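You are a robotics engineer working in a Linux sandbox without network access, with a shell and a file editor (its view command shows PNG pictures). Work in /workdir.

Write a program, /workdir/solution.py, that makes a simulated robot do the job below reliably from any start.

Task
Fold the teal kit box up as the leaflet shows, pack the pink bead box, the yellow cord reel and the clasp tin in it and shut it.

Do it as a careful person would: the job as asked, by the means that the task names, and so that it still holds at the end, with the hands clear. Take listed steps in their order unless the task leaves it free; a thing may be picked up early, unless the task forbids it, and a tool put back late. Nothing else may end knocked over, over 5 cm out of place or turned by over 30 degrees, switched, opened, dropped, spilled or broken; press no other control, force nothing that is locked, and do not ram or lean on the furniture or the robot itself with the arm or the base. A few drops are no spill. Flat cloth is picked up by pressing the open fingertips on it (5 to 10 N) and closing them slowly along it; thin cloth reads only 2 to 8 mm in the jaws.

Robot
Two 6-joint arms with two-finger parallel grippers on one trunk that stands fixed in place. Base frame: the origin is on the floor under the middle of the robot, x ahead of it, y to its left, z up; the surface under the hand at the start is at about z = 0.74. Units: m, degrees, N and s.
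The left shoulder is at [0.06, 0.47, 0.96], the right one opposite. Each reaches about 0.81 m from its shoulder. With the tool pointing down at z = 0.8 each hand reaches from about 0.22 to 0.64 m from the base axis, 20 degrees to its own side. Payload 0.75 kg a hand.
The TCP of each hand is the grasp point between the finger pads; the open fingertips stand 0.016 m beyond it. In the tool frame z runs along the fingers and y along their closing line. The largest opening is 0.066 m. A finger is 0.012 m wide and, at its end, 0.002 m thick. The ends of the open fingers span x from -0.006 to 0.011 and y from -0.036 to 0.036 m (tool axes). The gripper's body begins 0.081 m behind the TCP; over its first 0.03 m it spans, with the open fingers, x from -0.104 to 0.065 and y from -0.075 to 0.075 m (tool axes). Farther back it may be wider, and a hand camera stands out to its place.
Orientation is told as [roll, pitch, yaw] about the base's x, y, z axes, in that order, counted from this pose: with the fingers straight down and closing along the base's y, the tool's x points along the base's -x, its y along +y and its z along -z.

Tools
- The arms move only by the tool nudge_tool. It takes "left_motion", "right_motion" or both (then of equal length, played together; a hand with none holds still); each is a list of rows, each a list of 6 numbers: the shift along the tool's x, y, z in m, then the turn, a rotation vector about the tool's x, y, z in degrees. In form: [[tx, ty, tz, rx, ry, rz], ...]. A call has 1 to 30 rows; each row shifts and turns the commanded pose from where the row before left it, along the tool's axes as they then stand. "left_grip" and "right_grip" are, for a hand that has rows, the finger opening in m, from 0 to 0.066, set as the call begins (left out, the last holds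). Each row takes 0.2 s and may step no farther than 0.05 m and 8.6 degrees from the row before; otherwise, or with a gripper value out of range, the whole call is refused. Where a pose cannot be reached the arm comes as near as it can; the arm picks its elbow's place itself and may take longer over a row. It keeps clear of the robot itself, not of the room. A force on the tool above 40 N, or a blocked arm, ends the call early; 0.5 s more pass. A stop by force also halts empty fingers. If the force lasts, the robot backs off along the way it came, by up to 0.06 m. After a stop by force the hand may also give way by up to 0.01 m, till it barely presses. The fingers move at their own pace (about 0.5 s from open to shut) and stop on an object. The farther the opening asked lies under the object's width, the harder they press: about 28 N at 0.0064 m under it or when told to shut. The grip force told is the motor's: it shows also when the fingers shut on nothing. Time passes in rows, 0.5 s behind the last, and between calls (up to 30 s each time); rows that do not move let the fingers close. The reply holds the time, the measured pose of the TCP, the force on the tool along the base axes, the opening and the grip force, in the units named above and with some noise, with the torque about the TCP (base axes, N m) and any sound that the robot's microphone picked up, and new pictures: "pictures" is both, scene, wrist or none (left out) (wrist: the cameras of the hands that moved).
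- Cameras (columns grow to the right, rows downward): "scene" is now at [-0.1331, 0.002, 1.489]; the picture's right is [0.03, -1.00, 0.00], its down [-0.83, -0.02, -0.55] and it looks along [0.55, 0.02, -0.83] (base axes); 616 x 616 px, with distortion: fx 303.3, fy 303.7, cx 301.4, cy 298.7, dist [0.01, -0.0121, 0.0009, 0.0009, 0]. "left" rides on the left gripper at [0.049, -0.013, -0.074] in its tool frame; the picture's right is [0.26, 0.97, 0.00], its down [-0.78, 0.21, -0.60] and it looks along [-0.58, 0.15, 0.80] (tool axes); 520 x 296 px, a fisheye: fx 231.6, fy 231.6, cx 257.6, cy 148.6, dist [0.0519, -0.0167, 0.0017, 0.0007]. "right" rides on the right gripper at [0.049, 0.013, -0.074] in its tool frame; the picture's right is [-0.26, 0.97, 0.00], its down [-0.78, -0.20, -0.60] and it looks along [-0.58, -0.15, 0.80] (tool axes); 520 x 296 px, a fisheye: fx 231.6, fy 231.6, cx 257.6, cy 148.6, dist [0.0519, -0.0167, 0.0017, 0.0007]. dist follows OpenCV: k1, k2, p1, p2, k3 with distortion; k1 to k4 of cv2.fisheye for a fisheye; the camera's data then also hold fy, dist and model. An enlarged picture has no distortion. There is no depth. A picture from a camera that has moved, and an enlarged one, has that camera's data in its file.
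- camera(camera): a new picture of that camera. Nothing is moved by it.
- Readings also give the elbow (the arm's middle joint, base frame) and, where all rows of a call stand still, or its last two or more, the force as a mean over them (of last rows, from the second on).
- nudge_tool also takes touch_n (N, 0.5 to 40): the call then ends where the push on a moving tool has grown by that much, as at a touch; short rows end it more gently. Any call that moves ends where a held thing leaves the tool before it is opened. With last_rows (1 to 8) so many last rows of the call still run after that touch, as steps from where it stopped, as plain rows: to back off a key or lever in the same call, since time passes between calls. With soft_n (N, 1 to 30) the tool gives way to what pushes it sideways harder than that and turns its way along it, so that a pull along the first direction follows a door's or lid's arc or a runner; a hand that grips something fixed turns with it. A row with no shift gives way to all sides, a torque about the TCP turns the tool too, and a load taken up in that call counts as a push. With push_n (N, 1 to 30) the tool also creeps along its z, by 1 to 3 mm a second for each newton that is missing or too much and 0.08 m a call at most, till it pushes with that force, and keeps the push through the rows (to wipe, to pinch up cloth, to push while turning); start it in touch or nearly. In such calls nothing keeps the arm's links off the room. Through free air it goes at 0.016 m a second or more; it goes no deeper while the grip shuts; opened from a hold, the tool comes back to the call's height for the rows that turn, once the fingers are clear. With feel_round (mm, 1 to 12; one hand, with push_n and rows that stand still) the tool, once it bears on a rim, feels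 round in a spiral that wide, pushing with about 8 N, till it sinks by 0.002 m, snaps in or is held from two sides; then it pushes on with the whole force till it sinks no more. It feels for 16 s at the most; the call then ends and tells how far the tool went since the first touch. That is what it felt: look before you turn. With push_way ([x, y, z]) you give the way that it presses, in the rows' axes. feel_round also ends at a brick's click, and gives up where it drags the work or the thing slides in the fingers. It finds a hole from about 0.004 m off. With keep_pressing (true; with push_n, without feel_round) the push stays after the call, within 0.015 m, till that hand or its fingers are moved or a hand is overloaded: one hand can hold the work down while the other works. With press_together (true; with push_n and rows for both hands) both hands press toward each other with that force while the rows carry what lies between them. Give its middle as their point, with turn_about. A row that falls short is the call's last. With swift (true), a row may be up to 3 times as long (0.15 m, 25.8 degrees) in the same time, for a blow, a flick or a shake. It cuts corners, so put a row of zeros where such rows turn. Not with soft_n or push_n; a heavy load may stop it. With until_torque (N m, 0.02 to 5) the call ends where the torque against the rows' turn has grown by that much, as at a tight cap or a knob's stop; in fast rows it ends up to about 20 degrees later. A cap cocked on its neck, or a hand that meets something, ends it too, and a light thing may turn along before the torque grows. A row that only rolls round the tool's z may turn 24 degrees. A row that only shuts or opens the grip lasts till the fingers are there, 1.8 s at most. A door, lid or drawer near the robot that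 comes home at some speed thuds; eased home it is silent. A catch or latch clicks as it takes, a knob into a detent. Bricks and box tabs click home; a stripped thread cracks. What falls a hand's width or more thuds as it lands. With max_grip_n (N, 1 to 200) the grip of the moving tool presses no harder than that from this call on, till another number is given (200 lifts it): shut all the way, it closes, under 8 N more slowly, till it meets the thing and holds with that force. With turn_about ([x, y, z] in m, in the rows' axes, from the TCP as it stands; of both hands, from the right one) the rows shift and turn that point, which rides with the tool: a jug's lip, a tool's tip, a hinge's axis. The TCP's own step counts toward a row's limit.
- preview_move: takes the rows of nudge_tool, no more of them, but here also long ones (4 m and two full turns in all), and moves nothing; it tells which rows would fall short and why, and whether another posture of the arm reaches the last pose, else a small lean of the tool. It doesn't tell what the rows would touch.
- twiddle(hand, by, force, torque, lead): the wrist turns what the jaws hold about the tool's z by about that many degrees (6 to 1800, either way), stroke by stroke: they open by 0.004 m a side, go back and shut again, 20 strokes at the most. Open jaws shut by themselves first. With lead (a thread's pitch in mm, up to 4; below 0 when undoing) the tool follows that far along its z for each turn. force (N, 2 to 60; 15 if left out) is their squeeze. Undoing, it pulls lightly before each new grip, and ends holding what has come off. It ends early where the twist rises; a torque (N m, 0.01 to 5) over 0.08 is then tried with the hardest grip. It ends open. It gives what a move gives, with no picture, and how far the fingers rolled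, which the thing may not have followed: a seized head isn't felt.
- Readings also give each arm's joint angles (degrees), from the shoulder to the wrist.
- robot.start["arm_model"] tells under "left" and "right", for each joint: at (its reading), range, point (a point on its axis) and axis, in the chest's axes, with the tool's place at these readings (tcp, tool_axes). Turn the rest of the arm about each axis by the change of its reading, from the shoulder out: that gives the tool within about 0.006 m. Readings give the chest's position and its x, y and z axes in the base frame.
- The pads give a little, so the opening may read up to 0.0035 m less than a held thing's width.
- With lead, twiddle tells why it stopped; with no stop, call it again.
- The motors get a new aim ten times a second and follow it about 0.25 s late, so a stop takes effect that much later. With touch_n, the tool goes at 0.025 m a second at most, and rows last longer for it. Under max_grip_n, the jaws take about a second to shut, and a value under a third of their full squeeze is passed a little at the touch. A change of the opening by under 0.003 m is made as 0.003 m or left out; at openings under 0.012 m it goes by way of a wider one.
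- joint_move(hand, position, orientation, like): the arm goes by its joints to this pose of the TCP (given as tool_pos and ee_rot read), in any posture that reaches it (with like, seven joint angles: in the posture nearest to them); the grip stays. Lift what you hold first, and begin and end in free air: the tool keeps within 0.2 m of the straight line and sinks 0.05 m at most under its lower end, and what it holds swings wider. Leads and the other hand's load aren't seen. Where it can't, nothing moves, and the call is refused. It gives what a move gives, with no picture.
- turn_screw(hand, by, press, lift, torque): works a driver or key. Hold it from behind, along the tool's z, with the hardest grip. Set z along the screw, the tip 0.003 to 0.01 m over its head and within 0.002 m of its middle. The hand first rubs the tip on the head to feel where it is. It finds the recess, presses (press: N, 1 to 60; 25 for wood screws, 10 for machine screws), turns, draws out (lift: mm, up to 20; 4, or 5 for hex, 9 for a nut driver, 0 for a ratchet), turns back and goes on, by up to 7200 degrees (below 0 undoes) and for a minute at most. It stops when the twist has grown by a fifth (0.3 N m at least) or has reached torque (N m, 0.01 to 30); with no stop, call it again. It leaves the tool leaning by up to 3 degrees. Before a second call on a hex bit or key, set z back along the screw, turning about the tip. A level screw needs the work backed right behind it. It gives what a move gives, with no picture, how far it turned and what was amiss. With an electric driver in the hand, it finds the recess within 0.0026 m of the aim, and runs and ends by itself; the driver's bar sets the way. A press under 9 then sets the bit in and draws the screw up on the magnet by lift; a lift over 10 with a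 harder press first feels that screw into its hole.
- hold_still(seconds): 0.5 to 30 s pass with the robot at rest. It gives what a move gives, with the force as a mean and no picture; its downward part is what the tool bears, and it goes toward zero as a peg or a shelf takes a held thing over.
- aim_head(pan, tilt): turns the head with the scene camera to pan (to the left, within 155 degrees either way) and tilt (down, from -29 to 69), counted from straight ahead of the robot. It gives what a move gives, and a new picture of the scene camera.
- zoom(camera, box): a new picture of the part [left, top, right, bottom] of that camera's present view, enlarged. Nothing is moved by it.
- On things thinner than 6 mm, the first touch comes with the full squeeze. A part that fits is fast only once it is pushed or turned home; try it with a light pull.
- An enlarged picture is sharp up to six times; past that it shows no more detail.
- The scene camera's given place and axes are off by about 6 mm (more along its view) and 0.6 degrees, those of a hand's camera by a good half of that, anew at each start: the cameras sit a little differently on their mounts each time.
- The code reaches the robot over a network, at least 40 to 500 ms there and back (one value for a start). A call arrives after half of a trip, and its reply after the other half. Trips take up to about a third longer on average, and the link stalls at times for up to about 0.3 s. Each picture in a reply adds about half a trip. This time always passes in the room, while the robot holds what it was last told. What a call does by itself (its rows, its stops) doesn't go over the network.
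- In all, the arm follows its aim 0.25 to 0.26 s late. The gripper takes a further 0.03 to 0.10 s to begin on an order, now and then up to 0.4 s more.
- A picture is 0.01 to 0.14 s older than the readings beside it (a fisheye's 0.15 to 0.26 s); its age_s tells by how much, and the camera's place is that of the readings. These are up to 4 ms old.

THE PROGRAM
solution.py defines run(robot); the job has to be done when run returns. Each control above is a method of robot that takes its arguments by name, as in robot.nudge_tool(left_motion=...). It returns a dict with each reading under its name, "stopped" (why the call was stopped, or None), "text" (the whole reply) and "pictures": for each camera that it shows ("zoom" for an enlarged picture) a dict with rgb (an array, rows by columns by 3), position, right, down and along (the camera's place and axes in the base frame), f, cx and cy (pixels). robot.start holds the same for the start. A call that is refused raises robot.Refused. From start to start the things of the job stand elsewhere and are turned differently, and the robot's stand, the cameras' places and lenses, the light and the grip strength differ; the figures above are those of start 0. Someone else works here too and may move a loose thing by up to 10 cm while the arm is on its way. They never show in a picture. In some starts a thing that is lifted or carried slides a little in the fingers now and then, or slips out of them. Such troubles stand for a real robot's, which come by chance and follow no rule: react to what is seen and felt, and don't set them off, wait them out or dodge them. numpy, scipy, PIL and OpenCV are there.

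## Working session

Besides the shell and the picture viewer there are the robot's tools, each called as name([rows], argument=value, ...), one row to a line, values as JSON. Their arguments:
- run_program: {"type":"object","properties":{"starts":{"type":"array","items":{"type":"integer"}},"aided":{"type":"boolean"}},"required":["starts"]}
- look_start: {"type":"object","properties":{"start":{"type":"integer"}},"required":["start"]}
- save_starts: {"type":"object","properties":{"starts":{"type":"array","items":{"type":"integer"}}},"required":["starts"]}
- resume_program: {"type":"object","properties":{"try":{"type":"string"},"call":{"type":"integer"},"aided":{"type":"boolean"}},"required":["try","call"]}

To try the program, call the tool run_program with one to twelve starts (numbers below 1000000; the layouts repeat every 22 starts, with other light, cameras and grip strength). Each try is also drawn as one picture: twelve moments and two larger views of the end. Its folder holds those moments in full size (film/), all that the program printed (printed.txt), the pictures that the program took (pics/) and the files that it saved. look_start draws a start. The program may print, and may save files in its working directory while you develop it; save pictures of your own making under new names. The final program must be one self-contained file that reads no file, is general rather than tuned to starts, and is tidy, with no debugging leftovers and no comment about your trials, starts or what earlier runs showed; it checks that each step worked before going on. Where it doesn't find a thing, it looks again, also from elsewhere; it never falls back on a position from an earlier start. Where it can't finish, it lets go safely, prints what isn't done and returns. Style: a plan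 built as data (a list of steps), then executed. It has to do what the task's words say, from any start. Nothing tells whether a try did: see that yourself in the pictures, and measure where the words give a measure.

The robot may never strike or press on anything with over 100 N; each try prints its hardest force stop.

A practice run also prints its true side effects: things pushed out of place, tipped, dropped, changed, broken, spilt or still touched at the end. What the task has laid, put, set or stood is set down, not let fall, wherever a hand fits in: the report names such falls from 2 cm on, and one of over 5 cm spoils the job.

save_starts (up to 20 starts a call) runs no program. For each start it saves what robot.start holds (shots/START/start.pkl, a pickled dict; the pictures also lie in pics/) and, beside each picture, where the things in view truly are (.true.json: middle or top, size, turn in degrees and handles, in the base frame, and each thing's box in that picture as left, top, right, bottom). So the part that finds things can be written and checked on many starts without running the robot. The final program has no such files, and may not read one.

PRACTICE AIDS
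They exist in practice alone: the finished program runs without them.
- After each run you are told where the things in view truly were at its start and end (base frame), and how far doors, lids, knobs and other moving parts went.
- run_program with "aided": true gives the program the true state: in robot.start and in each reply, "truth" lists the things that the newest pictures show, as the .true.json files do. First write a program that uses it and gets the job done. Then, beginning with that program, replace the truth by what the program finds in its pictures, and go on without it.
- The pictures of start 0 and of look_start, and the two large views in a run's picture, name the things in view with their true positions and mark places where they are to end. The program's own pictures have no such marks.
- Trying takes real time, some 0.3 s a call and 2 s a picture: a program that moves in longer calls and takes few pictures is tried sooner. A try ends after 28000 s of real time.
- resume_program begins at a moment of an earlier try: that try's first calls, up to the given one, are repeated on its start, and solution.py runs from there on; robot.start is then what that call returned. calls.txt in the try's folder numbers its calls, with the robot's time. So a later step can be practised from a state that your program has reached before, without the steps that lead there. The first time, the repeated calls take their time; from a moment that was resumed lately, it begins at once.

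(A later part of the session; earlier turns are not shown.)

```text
truly, at the end (base frame, m): teal kit box middle [0.403, -0.062, 0.741], turned 2.0 degrees; pink bead box middle [0.338, 0.506, 0.75], turned -164.0 degrees; teal kit box inside top [0.403, -0.061, 0.743], turned 2.0 degrees; yellow cord reel middle [0.632, 0.269, 0.75], turned -134.0 degrees; clasp tin middle [0.342, -0.44, 0.749], turned 92.0 degrees; teal kit box lid flap middle [0.392, 0.207, 0.873], turned to 67.5 degrees (shut 90.0, open 0.0); resin bangle middle [0.48, -0.78, 0.889], turned 0.0 degrees; teal kit box left lid wing middle [0.313, 0.129, 0.83], turned to 88.5 degrees (shut 90.0, open 0.0); teal kit box lid middle [0.395, 0.14, 0.81], turned to -0.7 degrees (shut 90.0, open 0.0); teal kit box wall top middle [0.407, -0.146, 0.795], turned to 82.4 degrees (shut 90.0, open 0.0); teal kit box right lid wing middle [0.478, 0.136, 0.83], turned to 87.8 degrees (shut 90.0, open 0.0); teal kit box front wall middle [0.407, -0.149, 0.768], turned to 89.5 degrees (shut 90.0, open 0.0); teal kit box inner wall middle [0.407, -0.142, 0.769], turned to 96.7 degrees (shut 90.0, open 0.0)
truly, parts that move: teal kit box lid turns from 90 (shut) to 0 (open) degrees: 0 at the start, -1.5 to 11.1 on the way, -0.7 at the end; teal kit box left lid wing turns from 90 (shut) to 0 (open) degrees: 0 at the start, 0 to 161.7 on the way, 88.5 at the end; teal kit box lid flap turns from 90 (shut) to 0 (open) degrees: 0 at the start, 0 to 127.7 on the way, 67.5 at the end; teal kit box front wall turns from 90 (shut) to 0 (open) degrees: -0 at the start, -0.2 to 90.6 on the way, 89.5 at the end; teal kit box back wall turns from 90 (shut) to 0 (open) degrees: -0 at the start, -0.8 to 90.5 on the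 way, 31.2 at the end; teal kit box wall top turns from 90 (shut) to 0 (open) degrees: -0 at the start, -0 to 98.5 on the way, 82.4 at the end; teal kit box right lid wing turns from 90 (shut) to 0 (open) degrees: 0 at the start, 0 to 161.6 on the way, 87.8 at the end; teal kit box left back ear turns from 90 (shut) to 0 (open) degrees: 0 at the start, -13.5 to 165.7 on the way, 85.8 at the end

start 29: the program ran to its end; ended at 1687 s after 934 calls; force stops 0; side effects: none; picture: runs/094_start29/film.png
truly, at the start (base frame, m): teal kit box middle [0.493, 0.036, 0.741], turned -179.0 degrees; pink bead box middle [0.445, 0.3, 0.75], turned 83.0 degrees; teal kit box inside top [0.493, 0.034, 0.743], turned -179.0 degrees; yellow cord reel middle [0.688, 0.299, 0.75], turned 67.0 degrees; clasp tin middle [0.388, -0.459, 0.749], turned -107.0 degrees; teal kit box right front ear middle [0.377, 0.146, 0.741], turned to -0.0 degrees (shut 90.0, open 0.0); teal kit box wall top middle [0.489, 0.179, 0.741], turned to -0.0 degrees (shut 90.0, open 0.0); teal kit box inner wall middle [0.489, 0.208, 0.741], turned to -0.0 degrees (shut 90.0, open 0.0); teal kit box front wall middle [0.49, 0.149, 0.741], turned to -0.0 degrees (shut 90.0, open 0.0); teal kit box right side middle [0.38, 0.033, 0.741], turned to -0.0 degrees (shut 90.0, open 0.0); teal kit box right back ear middle [0.383, -0.079, 0.741], turned to 0.0 degrees (shut 90.0, open 0.0); teal kit box right lid wing middle [0.396, -0.191, 0.741], turned to 0.0 degrees (shut 90.0, open 0.0); teal kit box left front ear middle [0.603, 0.151, 0.741], turned to -0.0 degrees (shut 90.0, open 0.0); teal kit box back wall middle [0.496, -0.078, 0.741], turned to -0.0 degrees (shut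 90.0, open 0.0); teal kit box lid middle [0.498, -0.186, 0.741], turned to 0.0 degrees (shut 90.0, open 0.0); teal kit box left side middle [0.606, 0.038, 0.741], turned to -0.0 degrees (shut 90.0, open 0.0)
truly, at the end (base frame, m): teal kit box middle [0.409, 0.053, 0.741], turned 177.0 degrees; teal kit box inside top [0.409, 0.051, 0.743], turned 177.0 degrees; yellow cord reel middle [0.453, 0.059, 0.753], turned 74.0 degrees; resin bangle middle [0.58, -0.73, 0.889], turned 0.0 degrees; teal kit box wall top middle [0.414, 0.136, 0.794], turned to 92.8 degrees (shut 90.0, open 0.0); teal kit box right front ear middle [0.357, 0.139, 0.768], turned to 89.6 degrees (shut 90.0, open 0.0); teal kit box front wall middle [0.414, 0.139, 0.768], turned to 89.5 degrees (shut 90.0, open 0.0); teal kit box inner wall middle [0.414, 0.132, 0.768], turned to 86.4 degrees (shut 90.0, open 0.0); teal kit box lid flap middle [0.413, 0.128, 0.766], turned to 85.2 degrees (shut 90.0, open 0.0)
truly, parts that move: teal kit box right front ear turns from 90 (shut) to 0 (open) degrees: -0 at the start, -13.5 to 166.5 on the way, 89.6 at the end; teal kit box wall top turns from 90 (shut) to 0 (open) degrees: -0 at the start, -0 to 98.3 on the way, 92.8 at the end; teal kit box inner wall turns from 90 (shut) to 0 (open) degrees: -0 at the start, -0 to 116.5 on the way, 86.4 at the end; teal kit box front wall turns from 90 (shut) to 0 (open) degrees: -0 at the start, -0.3 to 90.8 on the way, 89.5 at the end; teal kit box right side turns from 90 (shut) to 0 (open) degrees: -0 at the start, -0 to 142.5 on the way, 89.9 at the end; teal kit box right back ear turns from 90 (shut) to 0 (open) degrees: 0 at the start, -13.5 to 164.3 on the way, 89.5 at the end; teal kit box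 right lid wing turns from 90 (shut) to 0 (open) degrees: 0 at the start, 0 to 161.1 on the way, 88.8 at the end; teal kit box left front ear turns from 90 (shut) to 0 (open) degrees: -0 at the start, -23.6 to 165.6 on the way, 89.6 at the end

start 25: the program ran to its end; ended at 1664 s after 949 calls; force stops 1, the hardest at 40 N; side effects: none; picture: runs/094_start25/film.png
truly, at the start (base frame, m): teal kit box middle [0.427, 0.072, 0.741], turned 160.0 degrees; pink bead box middle [0.34, 0.351, 0.75], turned -2.0 degrees; teal kit box inside top [0.426, 0.07, 0.743], turned 160.0 degrees; yellow cord reel middle [0.49, 0.353, 0.75], turned -31.0 degrees; clasp tin middle [0.387, -0.326, 0.749], turned -109.0 degrees; teal kit box lid middle [0.349, -0.136, 0.741], turned to 0.0 degrees (shut 90.0, open 0.0); teal kit box back wall middle [0.387, -0.035, 0.741], turned to -0.0 degrees (shut 90.0, open 0.0); teal kit box right lid wing middle [0.252, -0.103, 0.741], turned to 0.0 degrees (shut 90.0, open 0.0); teal kit box right back ear middle [0.282, 0.006, 0.741], turned to 0.0 degrees (shut 90.0, open 0.0); teal kit box left lid wing middle [0.444, -0.175, 0.741], turned to 0.0 degrees (shut 90.0, open 0.0); teal kit box left back ear middle [0.493, -0.073, 0.741], turned to 0.0 degrees (shut 90.0, open 0.0); teal kit box lid flap middle [0.313, -0.233, 0.741], turned to 0.0 degrees (shut 90.0, open 0.0); teal kit box right side middle [0.321, 0.111, 0.741], turned to 0.0 degrees (shut 90.0, open 0.0); teal kit box left side middle [0.533, 0.032, 0.741], turned to -0.0 degrees (shut 90.0, open 0.0); teal kit box inner wall middle [0.487, 0.233, 0.741], turned to -0.0 degrees (shut 90.0, open 0.0); teal kit box wall top middle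 [0.477, 0.206, 0.741], turned to -0.0 degrees (shut 90.0, open 0.0)
truly, at the end (base frame, m): teal kit box middle [0.404, 0.063, 0.741], turned 179.0 degrees; teal kit box inside top [0.404, 0.061, 0.743], turned 179.0 degrees; yellow cord reel middle [0.449, 0.073, 0.753], turned -22.0 degrees; resin bangle middle [0.53, -0.73, 0.889], turned 0.0 degrees; teal kit box wall top middle [0.405, 0.146, 0.795], turned to 90.2 degrees (shut 90.0, open 0.0); teal kit box right front ear middle [0.348, 0.147, 0.768], turned to 89.6 degrees (shut 90.0, open 0.0); teal kit box front wall middle [0.405, 0.15, 0.768], turned to 89.5 degrees (shut 90.0, open 0.0); teal kit box inner wall middle [0.405, 0.143, 0.768], turned to 89.0 degrees (shut 90.0, open 0.0); teal kit box lid flap middle [0.405, 0.138, 0.766], turned to 85.4 degrees (shut 90.0, open 0.0)
truly, parts that move: teal kit box lid turns from 90 (shut) to 0 (open) degrees: 0 at the start, -1.3 to 94.4 on the way, 94.4 at the end; teal kit box back wall turns from 90 (shut) to 0 (open) degrees: -0 at the start, -0.5 to 90.5 on the way, 87.7 at the end; teal kit box right lid wing turns from 90 (shut) to 0 (open) degrees: 0 at the start, 0 to 160.3 on the way, 90.1 at the end; teal kit box right back ear turns from 90 (shut) to 0 (open) degrees: 0 at the start, -11 to 167.4 on the way, 89.5 at the end; teal kit box left lid wing turns from 90 (shut) to 0 (open) degrees: 0 at the start, 0 to 154.9 on the way, 88.1 at the end; teal kit box left back ear turns from 90 (shut) to 0 (open) degrees: 0 at the start, -26.4 to 165.8 on the way, 89.5 at the end; teal kit box lid flap turns from 90 (shut) to 0 (open) degrees: 0 at the start, 0 to 134.2 on the way, 85.4 at the end; teal kit box right side turns from 90 (shut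) to 0 (open) degrees: 0 at the start, 0 to 142.2 on the way, 89.6 at the end
```

```bash
cd /workdir && dev/s 094 | cut -c1-1100
```

```text
094_start22 #1037 t=1424 real=1032 z2.9/2.2 |0: e2,-1 [41 50 57 84]  |1: wl wl |2: F F -0 4 6 18 |3: 0 7 24 36 LEFT 62 |4: 0 9 25 36 LEFT 67 79 |5: 86 ffe-18(-10) fbe-18(-10) |6: LEFT 86 88 78 86 |7: F 86 89 78 86 |8: |9: 44 iw16(20) clk |10: fw4(0) fw13(9) 31 54 70 89 |11: F 1 11 32 53 71 82 <#726 row 1 (right hand): force at 40 N (th> !! stopped in row 1 (right hand): the force on the tool passed its limit!! F F 89 92 |12: 1 1 1 11 30 67 |13: 9 nbe90(86) !! the lid does not stay off the table!! F 12 nbe90(86) |14: wl |15: wl |16: wr |17: F F mf0.98 mf0.96 |end:
094_start23 #780 t=1142 real=807 z2.3/2.8 |0: e-2,-1 [44 55 63 82]  |1: wl wr |2: F 0 wt0(5) iw5(-2) wt0(4) iw6(0) wt0(8) iw17(8) |3: F 0 0 8 22 35 67 |4: 0 7 23 36 67 78 |5: 86 ffe-18(-11) fbe-18(-12) |6: LEFT 87 88 78 86 |7: F 85 86 78 86 |8: |9: 45 wt8(12) iw15(11) LEFT LEFT clk |10: 0 0 6 28 48 69 88 |11: 1 12 32 69 88 |12: 1 11 32 68 |13: 10 |14: wl <#784 left hand out of reach, approached as> !! the arm fell short of a pose!! F wl <#794 left hand out of reach, approached as> !! the arm fell short of a pose!! F wl <#804 left hand out of reach, approached as> !! the arm fell short of a pose!! F wl <#814 left hand out of reach, approached as> !! the arm fell short of a pose!! GAVE UP
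094_start24 #978 t=1473 real=1065 z2.7/2.2 |0: e2,-1 [45 60 65 84]  |1: wl wr |2: F -0 6 18 |3: 0 8 24 38 68 |4: 0 8 24 36 65 LEFT 73 78 |5: F 86 ffe-18(-10) fbe-18(-11) 89 |6: 89 86 78 87 |7: F 87 86 78 86 |8: |9: 45 wt8(1) iw15(21) LEFT LEFT LEFT clk |10: fw5(0) fw13(7) 29 53 71 85 89 |11: 0 12 30 56 70 <#720 row 1 (right hand): force at 40 N (th> !! stopped in row 1 (right hand): the force on the tool passed its limit!! F 86 88 |12: F 1 12 32 68 |13: 10 |14: wl |15: wl |16: wr |17: F F mf0.81 mf0.89 |end:
094_start25 #950 t=1664 real=1165 z2.6/2.4 |0: e-5,-3 [47 55 61 81]  |1: wl wr |2: F F 0 iw9(4) 15 |3: 0 9 23 38 69 |4: 0 9 26 39 <#291 row 1 (left hand): force at 40 N (the> !! stopped in row 1 (left hand): the force on the tool passed its limit !! F 68 80 |5: 86 ffe-18(-8) fbe-18(-10) |6: 86 89 80 87 |7: F 87 88 78 88 |8: |9: 46 18 LEFT clk |10: 0 fw14(9) 30 55 71 84 87 |11: 1 1 1 12 33 67 88 91 |12: 1 10 31 54 72 |13: 11 |14: wl |15: wl |16: wr |17: F F mf1.00 mf0.97 |end:
094_start29 #935 t=1686 real=1154 z2.9/2.3 |0: e1,5 [47 56 64 89]  |1: wl |2: F -0 4 14 |3: F 0 8 22 34 F 34 64 |4: F 0 9 26 40 68 81 |5: 86 ffe-18(-8) fbe-18(-9) |6: 85 91 80 88 |7: F 86 87 81 86 |8: |9: 46 wt8(4) iw14(18) clk |10: 0 fw13(8) 31 56 73 87 F 87 89 |11: 0 13 34 70 89 |12: 1 10 32 72 |13: 11 |14: wl |15: wl |16: wr |17: F F mf0.96 mf0.97 |end:
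094_start31 #1014 t=1392 real=1048 z2.1/2.7 |0: e8,-4 [28 51 62 90]  |1: wl wr |2: F -0 <#135 row 1 (left hand): force at 44 N (the> !! stopped in row 1 (left hand): the force on the tool passed its limit !! F F 4 <#170 row 1 (left hand): force at 46 N (the> !! stopped in row 1 (left hand): the force on the tool passed its limit !! F 15 25 |3: 0 8 24 38 69 |4: F 0 6 23 35 66 78 |5: 85 ffe-18(-9) fbe-18(-9) 88 |6: 88 86 78 85 |7: F 86 86 78 88 |8: |9: 42 wt8(1) iw20(26) LEFT clk |10: fw4(0) nbe89(78) fw14(10) nbe89(78) 31 nbe89(78) 55 nbe89(78) 72 nbe89(78) 86 nbe89(78) 88 nbe89(78) |11: nbe89(78) 1 <#669 row 1 (right hand): force at 45 N (th> !! stopped in row 1 (right hand): the force on the tool passed its limit!! F nbe89(78) 10 nbe89(78) 30 nbe89(78) 54 nbe89(78) 74 nbe89(78) 87 nbe89(78) 89 |12: 1 nbe89(78) <#777 row 1 (right hand): force at 42 N (th> !! stopped in row 1 (right hand): the force on the tool passed its limit!! F F 10 nbe89(78) 29 nbe89(78) 51 nbe89(78) 74 nbe89(78) |13: 10 |14: wl |15: wl wl |16: wr |17: F F mf0.98 mf0.96 |end:
094_start34 #72 t=90 real=88 z |0: e3,-4 [48 54 61 85]  |1: wl !! no arm can take the yellow cord reel where it has to go!! F !! no arm can take the yellow cord reel where it has to go!! F !! no arm can take the yellow cord reel where it has to go!! F !! no arm can take the yellow cord reel where it has to go!! GAVE UP
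094_start35 #869 t=1481 real=1006 z2.4/2.5 |0: e6,-3 [41 60 67 87]  |1: wl |2: F -0 4 6 18 |3: 0 9 25 39 70 |4: 0 9 24 38 70 LEFT 83 nfe0(-5) nbe0(-5) |5: 87 ffe-18(-11) fbe-18(-11) nbe0(-5) |6: 87 nbe0(-5) 88 nbe0(-5) 83 nbe0(-5) 86 nbe0(-5) |7: F 86 86 82 87 |8: |9: 45 wt8(1) iw14(21) LEFT clk |10: 0 fw15(11) 32 67 90 |11: 0 0 1 12 34 70 88 |12: F 0 12 32 71 |13: 10 |14: wl |15: wl |16: wr |17: F F mf0.98 mf0.95 |end:
094_start36 #1036 t=1442 real=1076 z2.2/1.6 |0: [37 54 64 92]  |1: wl LEFT !! stopped in row 7 (left hand): the held thing left the tool; the comma!! <#83 row 2 (left hand): the force on the to> wl wl |2: 1 3 4 4 7 16 |3: 0 8 23 34 68 |4: 0 0 8 24 36 67 LEFT 77 |5: 85 ffe-18(-8) fbe-18(-10) 89 |6: 88 85 76 88 |7: 87 84 76 86 |8: |9: 45 19 LEFT clk |10: 0 4 25 51 77 88 91 |11: 1 11 30 56 70 86 89 |12: 1 10 30 68 |13: 9 nbe90(86) !! the lid does not stay off the table!! 12 nbe90(86) |14: wl wl |15: wl |16: wr |17: mf1.00 mf0.89 |end:
094_start39 #892 t=1566 real=1036 z2.9/2.4 |0: e8,-3 [50 56 64 85]  |1: wl wl |2: F -0 4 15 |3: F 0 8 23 37 66 |4: 0 9 26 39 69 80 |5: 87 ffe-18(-11) fbe-18(-11) |6: 86 87 80 88 |7: F 85 90 79 88 |8: |9: 46 18 clk |10: 0 6 28 53 72 86 90 |11: 1 12 33 66 88 90 |12: 1 11 31 69 |13: 12 nbe93(87) |14: wl |15: wl |16: wr |17: F F mf1.00 mf0.94 |end:
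094_start41 #1168 t=1729 real=1251 z2.7/3.0 |0: e3,-2 [32 48 54 80]  |1: wl wl wr |2: F F 0 0 0 4 4 F 3 6 15 |3: F 0 8 24 37 63 |4: F 0 0 0 9 24 36 66 LEFT 77 |5: F 86 ffe-18(-13) 89 |6: F 88 85 77 88 |7: F 86 85 78 89 |8: |9: 45 18 LEFT LEFT LEFT clk |10: F fw6(0) fw14(6) 28 50 72 88 90 |11: F 0 11 31 56 71 89 |12: F 1 9 30 55 71 |13: 12 |14: wl |15: wl |16: wr |17: F E-1,3,0 F mf0.98 mf0.94 |end:
094_start42 #1047 t=1364 real=1047 z2.1/1.1 |0: e-1,3 [12 31 45 93]  |1: wl |2: F -0 4 4 17 |3: 0 7 24 36 68 |4: 0 9 25 37 65 72 78 |5: F 84 ffe-18(-7) fbe-18(-7) 88 |6: 87 86 77 85 |7: F 87 84 78 88 |8: |9: 45 wt8(4) iw14(19) LEFT clk |10: 0 nbe90(75) 9 nbe90(75) 32 nbe90(75) fw54(58) nbe90(75) 72 nbe90(75) 87 nbe90(75) 89 nbe90(75) |11: nbe90(75) 0 nbe90(75) 11 nbe90(75) 29 nbe90(75) 49 nbe90(75) 68 nbe90(75) 84 nbe90(75) 88 |12: 1 nbe90(75) 1 nbe90(75) 1 nbe90(75) 1 nbe90(75) 1 nbe90(75) F 1 nbe90(75) flap29(6) nbe90(75) <#827 row 1 (right hand): force at 45 N (th> !! stopped in row 1 (right hand): the force on the tool passed its limit!! F flap36(29) nbe90(75) 66 nbe90(75) |13: 8 !! the lid does not stay off the table!! F 10 nbe93(88) |14: wl |15: wl |16: wr |17: F F mf1.00 mf0.97 |end:
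```

```bash
cd /workdir && cat dev3/p5_job.py dev3/p7_pack.py
```

```text
LEAFLET_LEAN = 18.0
ASIDE = 90.0, 52.0  # the floor's distance toward the front wall's arm, before and after the front ears are in
ELBOW_ROOM = {1: (330, 163), 0: (358, 140), -1: (382, 124)}  # the floor's least distances from robot and leaflet
DRAG_SPOTS = (15, -245), (70, -180), (120, -120), (180, -60)  # where along the box two fingers may press to slide it
HAND_POINTS = np.array([[4, -33, 16], [4, 33, 16], [-40, -78, -74], [-40, 78, -74], [25, -78, -74], [25, 78, -74],
                        [65, 0, -72], [-105, -25, -99], [-105, 25, -99], [-105, 0, -144], [0, 0, -230]], float)


def strain(arm, poses):
    """How awkward a run of poses is for an arm; infinite where it cannot be done."""
    try:
        joints = np.array([arm.solve(pose) for pose in poses])
    except Trouble:
        return np.inf
    roll = joints[:, 5]
    return abs(roll).max() + 5 * max(0, 25 - joints[:, 4].min()) + 300 * (abs(np.diff(roll)) > 150).any()


def raised(arm, pose, height):
    """A pose with its fingertips lifted to a height, drawn toward the shoulder as far as the reach demands."""
    lift = max(0, TABLE + height - min((pose[0] + pose[1] @ [TIP_X, side, TIP_Z])[2] for side in (-33, 33)))
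    for back in (0, 15, 30, 60, 100):
        above = pose[0] + lift * UP + back * unit((arm.shoulder - pose[0]) * [1, 1, 0]), pose[1]
        if strain(arm, [above]) < np.inf:
            return above
    raise Trouble(f"the {arm.name} arm cannot reach over its work")


def resting_place(arm):
    return np.array([330, -470 * arm.sign, 1000])


def at_work(arm):
    return np.linalg.norm(arm.pose()[0] - resting_place(arm)) > 30


class Job:
    """What is known of the work, and the moves that all steps share."""

    def __init__(self, robot):
        self.rig = Rig(robot)
        self.eyes = Eyes(self.rig)
        self.arms = list(self.rig.arms.values())
        self.box = Box(np.zeros(len(NAMES) + 2))
        self.near, self.foot, self.ends = None, np.inf, (0, 0)
        self.front_arm, self.back_arm = self.arms
        self.flat, self.items, self.laden = {}, {}, None
        self.foldings = [{}]

    def headroom(self):
        return max(125, np.vstack(self.box.outlines())[:, 2].max() - TABLE + 30)

    def room(self, pose):
        """How far a hand in this pose keeps from the leaflet."""
        x, y, z = (pose[0] + HAND_POINTS @ pose[1].T).T
        ahead = self.foot + (z - TABLE) * sin(LEAFLET_LEAN) / cos(LEAFLET_LEAN) - x
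        return np.max([ahead, self.ends[0] - y, y - self.ends[1]], 0).min()

    def rise(self, arm):
        now = arm.pose(arm.goal)
        above = raised(arm, now, self.headroom())
        if above[0][2] > now[0][2] + 8:
            self.rig.move(arm, [above], step=25, rest=0)

    def hover(self, arm, pose):
        self.rise(arm)
        self.rig.travel(arm, raised(arm, pose, self.headroom()))

    def approach(self, arm, pose, grip):
        self.hover(arm, pose)
        self.rig.settle(arm, pose, grip=grip, max_grip_n=200)

    def park(self, *arms):
        for arm in arms:
            if at_work(arm):
                self.rise(arm)
                self.rig.travel(arm, (resting_place(arm), DOWN_POSE))

    def let_go(self):
        """Sets down what is carried, opens both hands and takes them out of the work."""
        if self.laden:
            arm, self.laden = self.laden, None
            place, axes = arm.pose(arm.goal)
            with contextlib.suppress(Trouble):
                self.rig.move(arm, [(place + (TABLE + 4 - arm.tip()[2]) * UP, axes)], step=8, touch_n=12)
        for arm in self.arms:
            with contextlib.suppress(Trouble):
                self.rig.forget(arm)
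                self.rig.move(arm, [arm.pose()], rest=3, grip=arm.opening + 18, max_grip_n=200)
        for arm in sorted(self.arms, key=lambda arm: -arm.tip()[2]):
            with contextlib.suppress(Trouble):
                self.park(arm)

    def lookouts(self):
        """Views of the table: from the head with the arms aside, then from each hand at several places."""
        self.park(*self.arms)
        yield self.eyes.table()
        for arm in self.arms:
            for x, y, heading in ((330, 400, 0), (480, 400, 0), (400, 220, 40), (340, 60, 60)):
                lookout = np.array([x, -y * arm.sign, 960]), rz(heading * arm.sign) @ DOWN_POSE
                if self.room(lookout) > 40:
                    self.rig.travel(arm, lookout)
                    yield self.eyes.wrist(arm)
            self.park(arm)

    def find_box(self, doubt=48):
        for view in self.lookouts():
            with contextlib.suppress(Trouble):
                self.box, closer = self.eyes.find_box(self.box, view, doubt, self.foldings)
                return closer
        raise Trouble("the box is nowhere to be seen")

    def notice(self, view, *names):
        """Notes where a view shows these things; returns those that it does not show."""
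        found = find_items(view)
        self.items.update({name: found[name] for name in names if name in found})
        return [name for name in names if name not in found]

    def find_items(self, *names):
        for view in self.lookouts():
            names = self.notice(view, *names)
            if not names:
                return
        raise Trouble(f"the {names[0]} is nowhere to be seen")

    def look(self, moved=None, arm=None):
        self.box = self.eyes.track(self.box, moved or {}, arm)

    def span(self, end):
        """How far ahead the box may lie for work at its far (1) or near (-1) end, or between."""
        behind, beyond = ELBOW_ROOM[end]
        low = max(behind + 5 * min(self.rig.squeezes, 3), self.near + 92)
        return low, max(low + 8, self.foot - beyond)

    def home(self, end=0, aside=None):
        """The place and turn in which the box is best worked on."""
        low, high = self.span(end)
        margin = min(8, (high - low) / 2)
        x = np.clip(394, low + margin, high - margin)
        aside = aside or ASIDE[int(min(self.box[f"{side} front ear"] for side in ENDS.values()) > 70)]
        side = -self.front_arm.sign
        return np.array([x, aside * side, self.box.turn + (270 - 90 * side - self.box.turn) % 360 - 180])

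    def press(self, arm, pose, force, grip=OPEN):
        self.approach(arm, (pose[0] + 10 * UP, pose[1]), grip)
        self.rig.move(arm, [pose], step=4, rest=0)
        self.rig.move(arm, [pose], force=-force * UP)

    def hold(self, arm, y, lean):
        """Holds the box down with two open fingertips on its middle line, the hand leaning away from the floor."""
        outward = self.box.way(0, np.sign(y))
        axes = max((tool_axes(-outward * sin(lean) - UP * cos(lean), self.box.way(way, 0)) for way in (1, -1)),
                   key=lambda axes: axes[:, 0] @ outward)
        self.press(arm, tip_pose(self.box.at(0, y, THICK), axes), 18)

    def drag_path(self, arm, points):
        """The cost and the poses of leading a fingertip along these points, as upright as the reach allows."""
        options, outs = [], [unit((point - arm.shoulder) * [1, 1, 0]) for point in points]
        for lean in (8, 18, 28, 38):
            poses = [tip_pose(point, tool_axes(out * sin(lean) - UP * cos(lean), np.cross(UP, out)))
                     for point, out in zip(points, outs)]
            cramped = max(0, max(290 + 2 * lean, self.near + 40) - min(point[0] for point in points))
            options.append((strain(arm, poses + [(place + 60 * UP, axes) for place, axes in poses]) + lean + cramped, poses))
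        return min(options, key=lambda option: option[0])

    def lay(self, end=0, slack=1.0):
        """Slides the box home, under a finger of each hand; tells whether it had to."""
        for attempt in range(5):
            start, goal, (low, high) = self.box.state[:3], self.home(end), self.span(end)
            if low <= start[0] <= high and (abs(goal - start) < slack * np.array([12, 10, 3]) * (1 + attempt / 2)).all():
                return attempt > 0
            count = min(28, 4 + int((abs(goal - start) / [7, 7, 1.5]).max()))
            boxes = [self.box.placed(*place) for place in np.linspace(start, goal, count)]
            options = [{arm: self.drag_path(arm, [box.at(0, y, THICK) for box in boxes])
                        for arm, y in zip((self.front_arm, self.back_arm), spots)}
                       for spots in DRAG_SPOTS[:1 if self.box["far side"] > 4 else None]]
            best = min(options, key=lambda option: sum(cost for cost, _ in option.values()))
            paths = {arm: path for arm, (_, path) in best.items()}
            self.park(self.back_arm)
            for arm, path in paths.items():
                self.press(arm, path[0], 12, 0)
            self.rig.slide(paths, 12)
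            self.find_box()
        raise Trouble("the box does not slide into place")


def survey(job):
    job.park(*job.arms)
    job.near, job.foot, job.ends = table_bounds(job.eyes.table())
    scene = job.find_box(176)
    job.front_arm, job.back_arm = sorted(job.arms, key=lambda arm: arm.sign * job.box.way(0, 1)[1])
    return scene


def viewpoints(job, arm, count):
    """Joint angles, as unlike each other as can be, at which a hand's camera sees much of the blank."""
    edge = job.box.carry(Box.blank.owner, Box.blank.points)[Box.blank.cut][::12]
    joints = []
    for x, y, lean, spin in itertools.product((330, 390, 450), range(-60, 260, 60),
                                              ((0, 0), (32, 0), (-32, 0), (0, 32), (0, -32)), range(0, 360, 45)):
        pose = tip_pose(np.array([x, -y * arm.sign, TABLE + 95]), rx(lean[0]) @ ry(lean[1]) @ rz(spin) @ DOWN_POSE)
        if strain(arm, [pose]) > 150 or job.room(pose) < 70 or (pose[0] + HAND_POINTS @ pose[1].T)[:, 0].min() < 220:
            continue
        q, lens = arm.solve(pose), job.eyes.lenses[arm]
        camera = job.eyes.hand_camera(arm, q, 0, arm.cal)
        seen = lens.holds(lens.pixels(edge, camera)) & (np.linalg.norm(edge - camera[0], axis=1) < 330)
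        if q[1] < 58 and q[2] > 30 and q[4] > 22 and abs(q[3]) < 100 and seen.mean() > 0.4:
            joints.append(q)
    if not joints:
        raise Trouble(f"the {arm.name} hand cannot see the blank")
    chosen = joints[:1]
    for _ in range(count - 1):
        gaps = np.linalg.norm((np.array(joints)[:, None] - chosen) * [2, 2, 1.5, 1, 1.2, 0.6], axis=2).min(1)
        chosen.append(joints[np.argmax(gaps)])
    return sorted(chosen, key=lambda q: q[5])


def calibrate(job):
    """Finds the blank, then measures the arms and cameras against it."""
    scene, shots = survey(job), []
    for arm in job.arms:
        for q in viewpoints(job, arm, 14):
            job.rig.travel(arm, arm.pose(q))
            shots.append((arm, arm.q, arm.way, job.eyes.wrist(arm)))
        job.park(arm)
    before, _ = job.eyes.find_box(job.box, job.eyes.table(), 40)
    if (abs(before.state[:3] - job.box.state[:3]) > [3, 3, 1]).any():
        raise Trouble("the blank moved while it was being measured")
    job.box, fits = job.eyes.calibrate(job.box, scene, shots)
    if np.percentile(fits, 25) < 0.3:
        raise Trouble("the pictures of the blank do not agree")
    job.near, job.foot, job.ends = table_bounds(job.eyes.table())
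# Places on the box's floor that are clear of the flap and the wings, the best first.
BEAD_SPOTS = (-28, 14), (-38, 10), (30, 14), (-30, -46), (30, -46)
ROUND_SPOTS = (44, 10), (-32, -46), (34, -46), (0, -46), (-46, 10), (0, 10)
# Rectangles about the box at home that the card and the hands sweep: its offset, half width, back and front.
WORK_AREAS = [(ASIDE[0], 160, -370, 220), (ASIDE[1], 160, -370, 220), (ASIDE[1], 55, -465, 345)]
RING = np.array([[cos(angle), sin(angle), 0] for angle in range(0, 360, 20)])
LIFTS = np.arange(14.0, 200, 8)


def rim(name, place, turn):
    """Points round the top of a thing."""
    length, width, height = ITEMS[name]
    outline = np.clip(RING * (1.3 if length > width else 1), -1, 1) * [length / 2, width / 2, 0]
    return place + height * UP + outline @ rz(turn).T


def other_rims(job, name):
    return np.vstack([rim(other, *job.items[other]) for other in ITEMS if other != name])


def obstacles(job, name):
    """Points on the box's raised edges and round the tops of the other things to pack."""
    edges = [np.linspace(a, b, 12) for outline in job.box.outlines() for a, b in zip(outline, np.roll(outline, 1, 0))]
    points = np.vstack(edges + [other_rims(job, name)])
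    return points[points[:, 2] > TABLE + 6]


def clearance(points, pose, opening=OPEN):
    """How far the nearest of these points lies outside the hand."""
    x, y, z = np.moveaxis((points - pose[0]) @ pose[1], -1, 0)
    back, beside = TIP_Z - z, abs(y) - opening / 2
    fingers = np.max([abs(x - TIP_X) - 5 - back / 3, -beside, beside - 2 - back / 3, -back], 0)
    body = np.max([x - 65, -105 - x, abs(y) - 78, 88 - back], 0)
    return np.minimum(fingers, body).min(-1, initial=99)


def grasp_pose(place, closing, lean, back=0):
    """The tool's pose that holds a thing standing at `place`, leaning about its closing direction."""
    axes = rz(closing - 90) @ ry(lean) @ DOWN_POSE
    return tip_pose(place + 11 * UP + (7 - back) * axes[:, 2], axes)


def route(name, points, corners, closing, lean, goal_closing):
    """The tool's poses that carry a thing along these corners, nowhere higher than the points demand."""
    length, width, _ = ITEMS[name]
    twist = (goal_closing - closing + 180) % 360 - 180
    spots = [spot for a, b in zip(corners, corners[1:])
             for spot in np.linspace(a, b, int(np.linalg.norm(b - a) / 25 + 2))[:-1]] + corners[-1:]
    poses, lifts = [], []
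    for spot, part in zip(spots, np.linspace(0, 1, len(spots))):
        poses.append(grasp_pose(spot, closing + part * twist, lean))
        under = points[np.linalg.norm((points - spot)[:, :2], axis=1) < 0.6 * length + 14, 2].max(initial=0)
        free = (clearance(points - LIFTS[:, None, None] * UP, poses[-1], width) > 10) & (spot[2] + LIFTS > under + 14)
        lifts.append(LIFTS[~free].max(initial=6) + 8)
    way = [(spot + lift * UP, axes) for (spot, axes), lift in zip(poses, ndimage.maximum_filter1d(lifts, 3))]
    return poses[:1] + way + poses[-1:]


def carrying(job, name, arm, closing, lean, goal, goal_closing):
    """The cost and the poses of the best way to the goal: straight, round the leaflet, or round the raised lid."""
    place, points, best = job.items[name][0], obstacles(job, name), (np.inf, None)
    detours = [[], [np.array([goal[0], place[1], TABLE])]]
    if job.box["back wall"] > 15 and job.box.local(place)[1] < -150:
        detours.append([job.box.at(130, y, 0) for y in (-335, -110) if y > job.box.local(place)[1]])
    for detour in detours:
        poses = route(name, points, [place, *detour, goal], closing, lean, goal_closing)
        cost = max(0, strain(arm, poses) - 100) + sum(1 + (pose[0][2] - poses[0][0][2]) ** 2 / 1200 for pose in poses)
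        if cost < best[0] and min(job.room(pose) for pose in poses) > 12:
            best = cost, poses
    return best


def best_way(job, name, goals):
    """The arm, closing direction, lean and goal that suit best. A goal is (place, closing directions or None, cost)."""
    (place, turn), points, (length, width, _) = job.items[name], obstacles(job, name), ITEMS[name]
    closings = np.arange(0, 360, 20) if length == width else turn + np.array([90, 270])
    options = []

    @functools.cache
    def cost_there(arm, lean, index, goal_closing):
        finish = grasp_pose(goals[index][0], goal_closing, lean)
        if job.room(finish) < 12:
            return np.inf
        tight = max(0, 12 - clearance(points, finish, width + 10))
        return goals[index][2] + max(0, strain(arm, [finish]) - 100) + 2 * tight**2

    for arm, closing, lean in itertools.product(job.arms, closings, (0, 10, -10, 20, -20, 28, -28, 36, -36)):
        poses = [grasp_pose(place, closing, lean, back) for back in (0, 35, 70)]
        effort = strain(arm, poses) + 6 * abs(lean) + 4 * max(0, 45 - job.room(poses[0]))
        if effort == np.inf or job.room(poses[0]) < 12:
            continue
        effort += 40 * max(0, 12 - min(clearance(points, pose) for pose in poses))
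        for index, (goal, goal_closings, _) in enumerate(goals):
            for goal_closing in goal_closings or [closing]:
                twist = abs((goal_closing - closing + 180) % 360 - 180)
                options.append((effort + twist / 5 + cost_there(arm, lean, index, goal_closing),
                                (arm, closing, lean, goal, goal_closing)))
    feasible = []
    for cost, way in sorted((option for option in options if option[0] < np.inf), key=lambda option: option[0])[:80]:
        total = cost + carrying(job, name, *way)[0]
        feasible += [(total, way)] * int(total < np.inf)
        if len(feasible) == 12:
            break
    if not feasible:
        raise Trouble(f"no arm can take the {name} where it has to go")
    return min(feasible, key=lambda option: option[0])[1]


def move_item(job, name, goals):
    """Looks at a thing from close by till it is sure of its place, then carries it to the best of the goals."""
    length, width, _ = ITEMS[name]
    for _ in range(5):
        arm, closing, lean, goal, goal_closing = best_way(job, name, goals)
        place, turn = job.items[name]
        job.park(*(other for other in job.arms if other is not arm))
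        job.approach(arm, grasp_pose(place, closing, lean, 65), OPEN)
        if job.notice(job.eyes.wrist(arm), name):
            job.find_items(name)
            continue
        twist = (job.items[name][1] - turn + 90) % 180 - 90 if length > width else 0
        _, poses = carrying(job, name, arm, closing + twist, lean, goal, goal_closing)
        if poses and np.linalg.norm(job.items[name][0] - place) < 15 and abs(twist) < 15:
            break
    else:
        raise Trouble(f"the {name} does not stay where it is seen")
    start, *way, finish = poses
    job.rig.settle(arm, grasp_pose(job.items[name][0], closing + twist, lean, 28))
    job.rig.move(arm, [start], step=6)
    if arm.pose()[0][2] > start[0][2] + 6:
        raise Trouble(f"a finger landed on the {name}")
    job.rig.move(arm, [start], rest=5, grip=0, max_grip_n=16)
    job.laden = arm
    for poses, step in ((way, 15), ([(finish[0] + 12 * UP, finish[1])], 12), ([finish], 4)):
        if not width - 9 < arm.opening < width + 9:
            raise Trouble(f"the {name} is not in the fingers")
        job.rig.move(arm, poses, step=step, turn=5, laden=True)
    job.laden = None
    job.rig.move(arm, [finish], rest=3, grip=arm.opening + 10)
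    job.rig.move(arm, way[-1:], step=10, rest=0)
    job.find_items(name)


def in_the_way(job, places, radius):
    """At which places a thing of this radius would meet the blank on its way home, or the hands at work there."""
    rims = (places[:, None] + radius * RING).reshape(-1, 3)
    met = np.zeros(len(rims), bool)
    for place in np.linspace(job.box.state[:3], job.home(1), 6)[1:]:
        met |= Box.blank.panel_at(job.box.placed(*place).local(rims)) >= 0
    for end, (aside, half, back, front) in itertools.product(ENDS, WORK_AREAS):
        x, y, _ = job.box.placed(*job.home(end, aside)).local(rims).T
        met |= (abs(x) < half) & (y > back) & (y < front)
    return met.reshape(len(places), -1).any(1)


def free_places(job, name):
    """Clear places on the table, out of the way and within easy reach, nearest to the thing first."""
    job.park(*job.arms)
    ground = job.eyes.table().from_above(0)
    free = cv2.morphologyEx(np.uint8(ground["table"]), cv2.MORPH_CLOSE, np.ones((5, 5)))
    room = CELL * ndimage.distance_transform_edt(free | ground["teal"])[::8, ::8]
    places = GROUND[::8, ::8][room > 54] + TABLE * UP
    reach = np.min([np.linalg.norm((places - arm.shoulder)[:, :2], axis=1) for arm in job.arms], 0)
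    places = places[~in_the_way(job, places, 0.6 * ITEMS[name][0] + 14) & (reach > 280) & (reach < 570) & (places[:, 0] > 290)]
    return sorted(places, key=lambda place: np.linalg.norm(place - job.items[name][0]))


def clear(job):
    """Sets the things to pack aside where they lie in the way of the folding."""
    job.find_items(*ITEMS)
    for name in ITEMS:
        radius = 0.6 * ITEMS[name][0]
        if in_the_way(job, job.items[name][0][None], radius)[0]:
            move_item(job, name, [(place, None, 5 * rank) for rank, place in enumerate(free_places(job, name)[:40:4])])
            if in_the_way(job, job.items[name][0][None], radius)[0]:
                raise Trouble(f"the {name} still lies in the way")


def is_packed(job, name):
    """Whether a thing lies on the box's floor, leaving room for the wings and the flap."""
    x, y, _ = job.box.local(rim(name, *job.items[name])).T
    return abs(x).max() < 82 and y.min() > -92 and y.max() < 52


def pack(job, name):
    job.find_items(name)
    job.look()
    if is_packed(job, name):
        return
    length, width, _ = ITEMS[name]
    spots, closings = (BEAD_SPOTS, (90, 270)) if length > width else (ROUND_SPOTS, range(0, 360, 30))
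    others, goals = other_rims(job, name), []
    for rank, spot in enumerate(spots):
        place = job.box.at(*spot, THICK)
        outline = rim(name, place, job.box.turn)
        if min(np.linalg.norm((others[:, None] - part)[..., :2], axis=2).min() - gap
               for part, gap in ((outline, 5), (place[None], width / 2 + 4))) > 0:
            goals.append((place, [job.box.turn + closing for closing in closings], 30 * rank**2))
    move_item(job, name, goals[:3])
    if not is_packed(job, name):
        raise Trouble(f"the {name} does not lie well in the box")
```

```bash
cd /workdir && cut -c1-200 runs/094_start34/log.txt | head -30; echo; tail -22 runs/094_start23/log.txt | cut -c1-200; sed -n '/=== 1 /,/=== 2 /p' runs/094_start36/log.txt | cut -c1-200
```

```text
=== 0 find and measure the blank #3 t=2 real=4
   find #8 [395.9 -45.5  -4.4] err [-0.1 -4.6  0.9]
   find #70 [395.9 -45.4  -4.4] err [-0.1 -4.6  0.9]
   cal #70 [398.6 -45.4  -5.4] err [ 2.6 -4.5 -0.1]
   fits [48.4 54.4 61.6 85.2] bounds 220.0 568.0 [-382.   54.]
## done: find and measure the blank
=== 1 clear the work area #72 t=90 real=88
   items #73 box [564. 278.] err [ 6. -6.] z10 -2deg reel [310. 264.] err [ 3. -4.] z10 tin [ 392. -472.] err [ 2. -3.] z9
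   way left [146.   0.] [548. 376.] 146
   items #78 box [564. 280.] err [ 6. -4.] z10 2deg
   items #89 box [546. 374.] err [ 7. -5.] z10 -3deg
## trouble (clear the work area): no arm can take the yellow cord reel where it has to go
   find #94 [398.6 -45.4  -5.4] err [ 2.6 -4.5 -0.1]
   items #95 box [546. 374.] err [ 7. -5.] z10 -3deg reel [310. 264.] err [ 3. -4.] z10 tin [ 392. -472.] err [ 2. -3.] z9
## trouble (clear the work area): no arm can take the yellow cord reel where it has to go
   find #100 [398.6 -45.4  -5.4] err [ 2.6 -4.5 -0.1]
   items #101 box [546. 374.] err [ 7. -5.] z10 1deg reel [310. 264.] err [ 3. -4.] z10 tin [ 392. -472.] err [ 2. -3.] z9
## trouble (clear the work area): no arm can take the yellow cord reel where it has to go
   find #106 [398.6 -45.4  -5.4] err [ 2.6 -4.5 -0.1]
   items #107 box [546. 374.] err [ 7. -5.] z10 1deg reel [310. 264.] err [ 3. -4.] z10 tin [ 392. -472.] err [ 2. -3.] z9
## trouble (clear the work area): no arm can take the yellow cord reel where it has to go
GAVE UP

   way left [286.  36.] [374.2 -79.3] 272
    > #784 left hand out of reach, approached as far as the arm can: row 3 (row 3: the arm would meet the robot's body; short by 0.006 m and 
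## trouble (pack the pink bead box): the arm fell short of a pose
   find #790 [401.5 -64.2 182.1] err [-1.5 -2.  -0.5] wt=90(82) iw=90(97)
   items #791 box [340. 506.] err [2. 0.] z10 0deg
   look 88 #792 [401.6 -64.3 182.1] err [-1.4 -2.  -0.5] wt=90(82) iw=90(97)
   way left [286.  36.] [374.2 -79.3] 272
    > #794 left hand out of reach, approached as far as the arm can: row 3 (row 3: the arm would meet the robot's body; short by 0.004 m and 
## trouble (pack the pink bead box): the arm fell short of a pose
   find #800 [401.5 -64.2 182.1] err [-1.5 -2.  -0.5] wt=90(82) iw=90(97)
   items #801 box [340. 506.] err [2. 0.] z10 0deg
   look 88 #802 [401.6 -64.3 182.1] err [-1.4 -2.  -0.6] wt=90(82) iw=90(97)
   way left [286.  36.] [374.2 -79.3] 272
    > #804 left hand out of reach, approached as far as the arm can: row 3 (row 3: the arm would meet the robot's body; short by 0.006 m and 
## trouble (pack the pink bead box): the arm fell short of a pose
   find #810 [401.5 -64.2 182.1] err [-1.5 -2.  -0.5] wt=90(82) iw=90(97)
   items #811 box [340. 506.] err [2. 0.] z10 0deg
   look 88 #812 [401.6 -64.3 182.1] err [-1.4 -2.  -0.6] wt=90(82) iw=90(97)
   way left [286.  36.] [374.2 -79.3] 272
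    > #814 left hand out of reach, approached as far as the arm can: row 3 (row 3: the arm would meet the robot's body; short by 0.006 m and 
## trouble (pack the pink bead box): the arm fell short of a pose
GAVE UP
=== 1 clear the work area #72 t=83 real=81
   items #73 box [472. 276.] err [1. 0.] z10 -1deg reel [476. 400.] err [-2. -2.] z10 tin [ 428. -450.] err [3. 2.] z9
   way left [126.   0.] [564. 376.] 126
   items #77 box [472. 276.] err [1. 0.] z10 3deg
    > #82 stopped in row 7 (left hand): the held thing left the tool; the commanded pose is now the measured one
## trouble (clear the work area): stopped in row 7 (left hand): the held thing left the tool; the commanded pose is now the measured one
    > #83 stopped in row 2 (left hand): the force on the tool changed by as much as was asked; the commanded pose now lies on the row's line
   find #89 [460.3   1.6   3.8]
   items #90 box [494. 310.] err [-1. -2.] z10 -2deg reel [476. 400.] err [-2. -2.] z10 tin [ 428. -450.] err [3. 2.] z9
   way left [130.   0.] [596. 360.] 130
   items #95 box [496. 312.] err [1. 0.] z10 2deg
   items #107 box [594. 360.] err [-1. -1.] z10 2deg
   way left [80  0] [420. 456.] 80
   items #112 reel [478. 402.] err [0. 0.] z10
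   items #125 reel [420. 454.] err [-1. -3.] z10
## done: clear the work area
=== 2 loosen the inner wall #126 t=165 real=153
```

```bash
cd /workdir && ls runs/094_start34 runs/094_start34/pics | head -70 | tr '\n' ' '; sed -n 1,200p dev3/p4_eyes.py
```

```text
runs/094_start34: calls.txt film film.png job_0003.pkl job_0072.pkl log.txt pics printed.txt solution.py  runs/094_start34/pics: 000_left.json 000_left.png 000_right.json 000_right.png 000_scene.json 000_scene.png 001_scene.json 001_scene.png 006_zoom.json 006_zoom.png 007_zoom.json 007_zoom.png 008_zoom.json 008_zoom.png 011_left.json 011_left.png 013_left.json 013_left.png 015_left.json 015_left.png 018_left.json 018_left.png 020_left.json 020_left.png 022_left.json 022_left.png 025_left.json 025_left.png 027_left.json 027_left.png 029_left.json 029_left.png 032_left.json 032_left.png 034_left.json 034_left.png 037_left.json 037_left.png 039_left.json 039_left.png 041_left.json 041_left.png 047_right.json 047_right.png 049_right.json 049_right.png 051_right.json 051_right.png 054_right.json 054_right.png 056_right.json 056_right.png 058_right.json 058_right.png 061_right.json 061_right.png 063_right.json 063_right.png FINGER_CORNERS = np.array([[7.7, -34.0, 16.9], [7.7, 34.0, 16.9]])


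def corrected(pose, change):
    return pose[0] + pose[1] @ change[:3], pose[1] @ turn_of(change[3:])


class Eyes:
    """The cameras and their calibration."""

    def __init__(self, rig):
        self.rig, self.robot = rig, rig.robot
        self.wide = View(self.robot.aim_head(pan=0, tilt=54)["pictures"]["scene"])
        self.head = np.zeros(6)
        self.lenses = {arm: View(self.robot.start["pictures"][arm.name]) for arm in rig.arms.values()}
        self.mounts = {arm: ((lens.pose[0] - arm.told[0]) @ arm.told[1], arm.told[1].T @ lens.pose[1])
                       for arm, lens in self.lenses.items()}

    def hand_camera(self, arm, q, way, cal):
        place, axes = arm.pose(q - way * cal[18:], cal)
        return corrected((place + axes @ self.mounts[arm][0], axes @ self.mounts[arm][1]), cal[6:12])

    def scene(self, points, margin=8):
        """An enlarged picture from the head that takes in these points."""
        pixels, size = self.wide.pixels(np.array(points)), len(self.wide.teal)
        half = min(np.ptp(pixels, axis=0).max() / 2 + margin, size / 2)
        middle = np.clip((pixels.min(0) + pixels.max(0)) / 2, half, size - half)
        frame = [int(v) for v in np.r_[middle - half, middle + half]]
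        view = View(self.robot.zoom(camera="scene", box=frame)["pictures"]["zoom"])
        view.pose = corrected(view.pose, self.head)
        return view

    def table(self):
        return self.scene([[x, y, TABLE] for x in (260, 760) for y in (-600, 600)], 0)

    def wrist(self, arm):
        view = View(self.robot.camera(camera=arm.name)["pictures"][arm.name])
        view.pose = self.hand_camera(arm, arm.q, arm.way, arm.cal)
        return view

    def mount_error(self, arm, views):
        """How far a hand's camera sits from its given place, told by where its views show the open fingertips."""
        lens, mount, corners = self.lenses[arm], self.mounts[arm], []
        fingers = np.sort([view.rgb[..., 1] for view in views], 0)[-2]
        window = np.stack(np.meshgrid(*[np.arange(-34, 34, 0.25)] * 2), -1)
        for corner in FINGER_CORNERS:
            middle, beyond = lens.pixels(np.array([corner, corner + [1, -0.4 * np.sign(corner[1]), 0.4]]), mount)
            patch = View.sample(fingers, middle + window)
            dark = window[largest(patch < np.percentile(patch, [5, 70]).mean())]
            corners.append(middle + dark[np.argmax(dark @ (beyond - middle))])
        fit = least_squares(lambda shift: (lens.pixels(FINGER_CORNERS, corrected(mount, np.r_[shift, 0, 0, 0])) - corners).ravel(),
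                            np.zeros(3))
        if abs(fit.fun).max() > 3:
            raise Trouble(f"the {arm.name} camera does not show its fingertips")
        return fit.x

    def calibrate(self, box, scene, shots):
        """Finds the errors of the arms and cameras from pictures (arm, joints, their last way, view) of the flat blank."""
        arms = list(self.rig.arms.values())

        def setting(numbers):
            cals = dict(zip(arms, numbers[9:].reshape(2, -1)))
            poses = [self.hand_camera(arm, q, way, cals[arm]) for arm, q, way, _ in shots]
            return box.placed(*numbers[:3]), [corrected(scene.pose, numbers[3:9])] + poses

        per_arm = np.repeat([1.0, 2.5, 0.2, 0.3, 4.0, 0.4, 0.15, 0.3], 3)
        spread = np.r_[20, 20, 2, 6, 6, 10, 0.6, 0.6, 0.6, per_arm, per_arm]
        start = np.r_[box.state[:3], np.zeros(len(spread) - 3)]
        for arm, cal in zip(arms, start[9:].reshape(2, -1)):
            cal[6:9] = self.mount_error(arm, [shot[-1] for shot in shots if shot[0] is arm])
        numbers, fits = align([scene] + [shot[-1] for shot in shots], setting, start, spread, (40, 25, 14, 7, 4, 2.5, 2.5))
        self.head = numbers[3:9]
        for arm, cal in zip(arms, numbers[9:].reshape(2, -1)):
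            arm.cal = cal
        return box.placed(*numbers[:3]), fits

    def find_box(self, box, view, doubt, foldings=({},)):
        """Searches a view for the box, turned by up to `doubt` degrees, then measures its place in a closer one."""
        rough = locate([box.folded(angles).placed(0, 0, box.turn + turn)
                        for turn in range(-doubt, doubt + 1, 8) for angles in foldings], view)
        view = self.scene(np.vstack(rough.outlines()))
        numbers = align([view], lambda place: (rough.placed(*place), [view.pose]), rough.state[:3],
                        np.array([20, 20, 5.0]), (20, 10, 5, 3))[0]
        return rough.placed(*numbers), view

    def track(self, box, moved, arm=None):
        """Measures the box anew. `moved` gives, for the panels that were worked on, the range their angle may be in."""
        views = [self.scene(np.vstack(box.outlines()), 12)] + ([self.wrist(arm)] if arm else [])
        poses = [view.pose for view in views]
        worked = [index for panel in moved for index in carried(panel)]
        still = [index for index in range(len(NAMES)) if index not in worked]
        place = align(views, lambda place: (box.placed(*place), poses), box.state[:3], np.array([15, 15, 3.0]),
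                      (24, 12, 5), still)[0]
        box = box.placed(*place)
        if moved:
            trials = itertools.product(*(np.arange(low, high + 1, 3.0) for low, high in moved.values()))
            box = max((box.folded(dict(zip(moved, angles))) for angles in trials),
                      key=lambda trial: agreement(trial, views, worked))

        def setting(numbers):
            return (box.placed(*numbers[:3]).folded(dict(zip(moved, numbers[9:]))),
                    poses[:1] + [corrected(pose, numbers[3:9]) for pose in poses[1:]])

        start = np.r_[place, np.zeros(6), [box[panel] for panel in moved]]
        spread = np.r_[5, 5, 2, 0.6, 0.6, 0.6, 0.15, 0.15, 0.15, [4.0] * len(moved)]
        numbers, fits = align(views, setting, start, spread, (11, 6, 3, 2))
        if fits.max() < 0.2:
            raise Trouble("the box is not where it was")
        return setting(numbers)[0]
```

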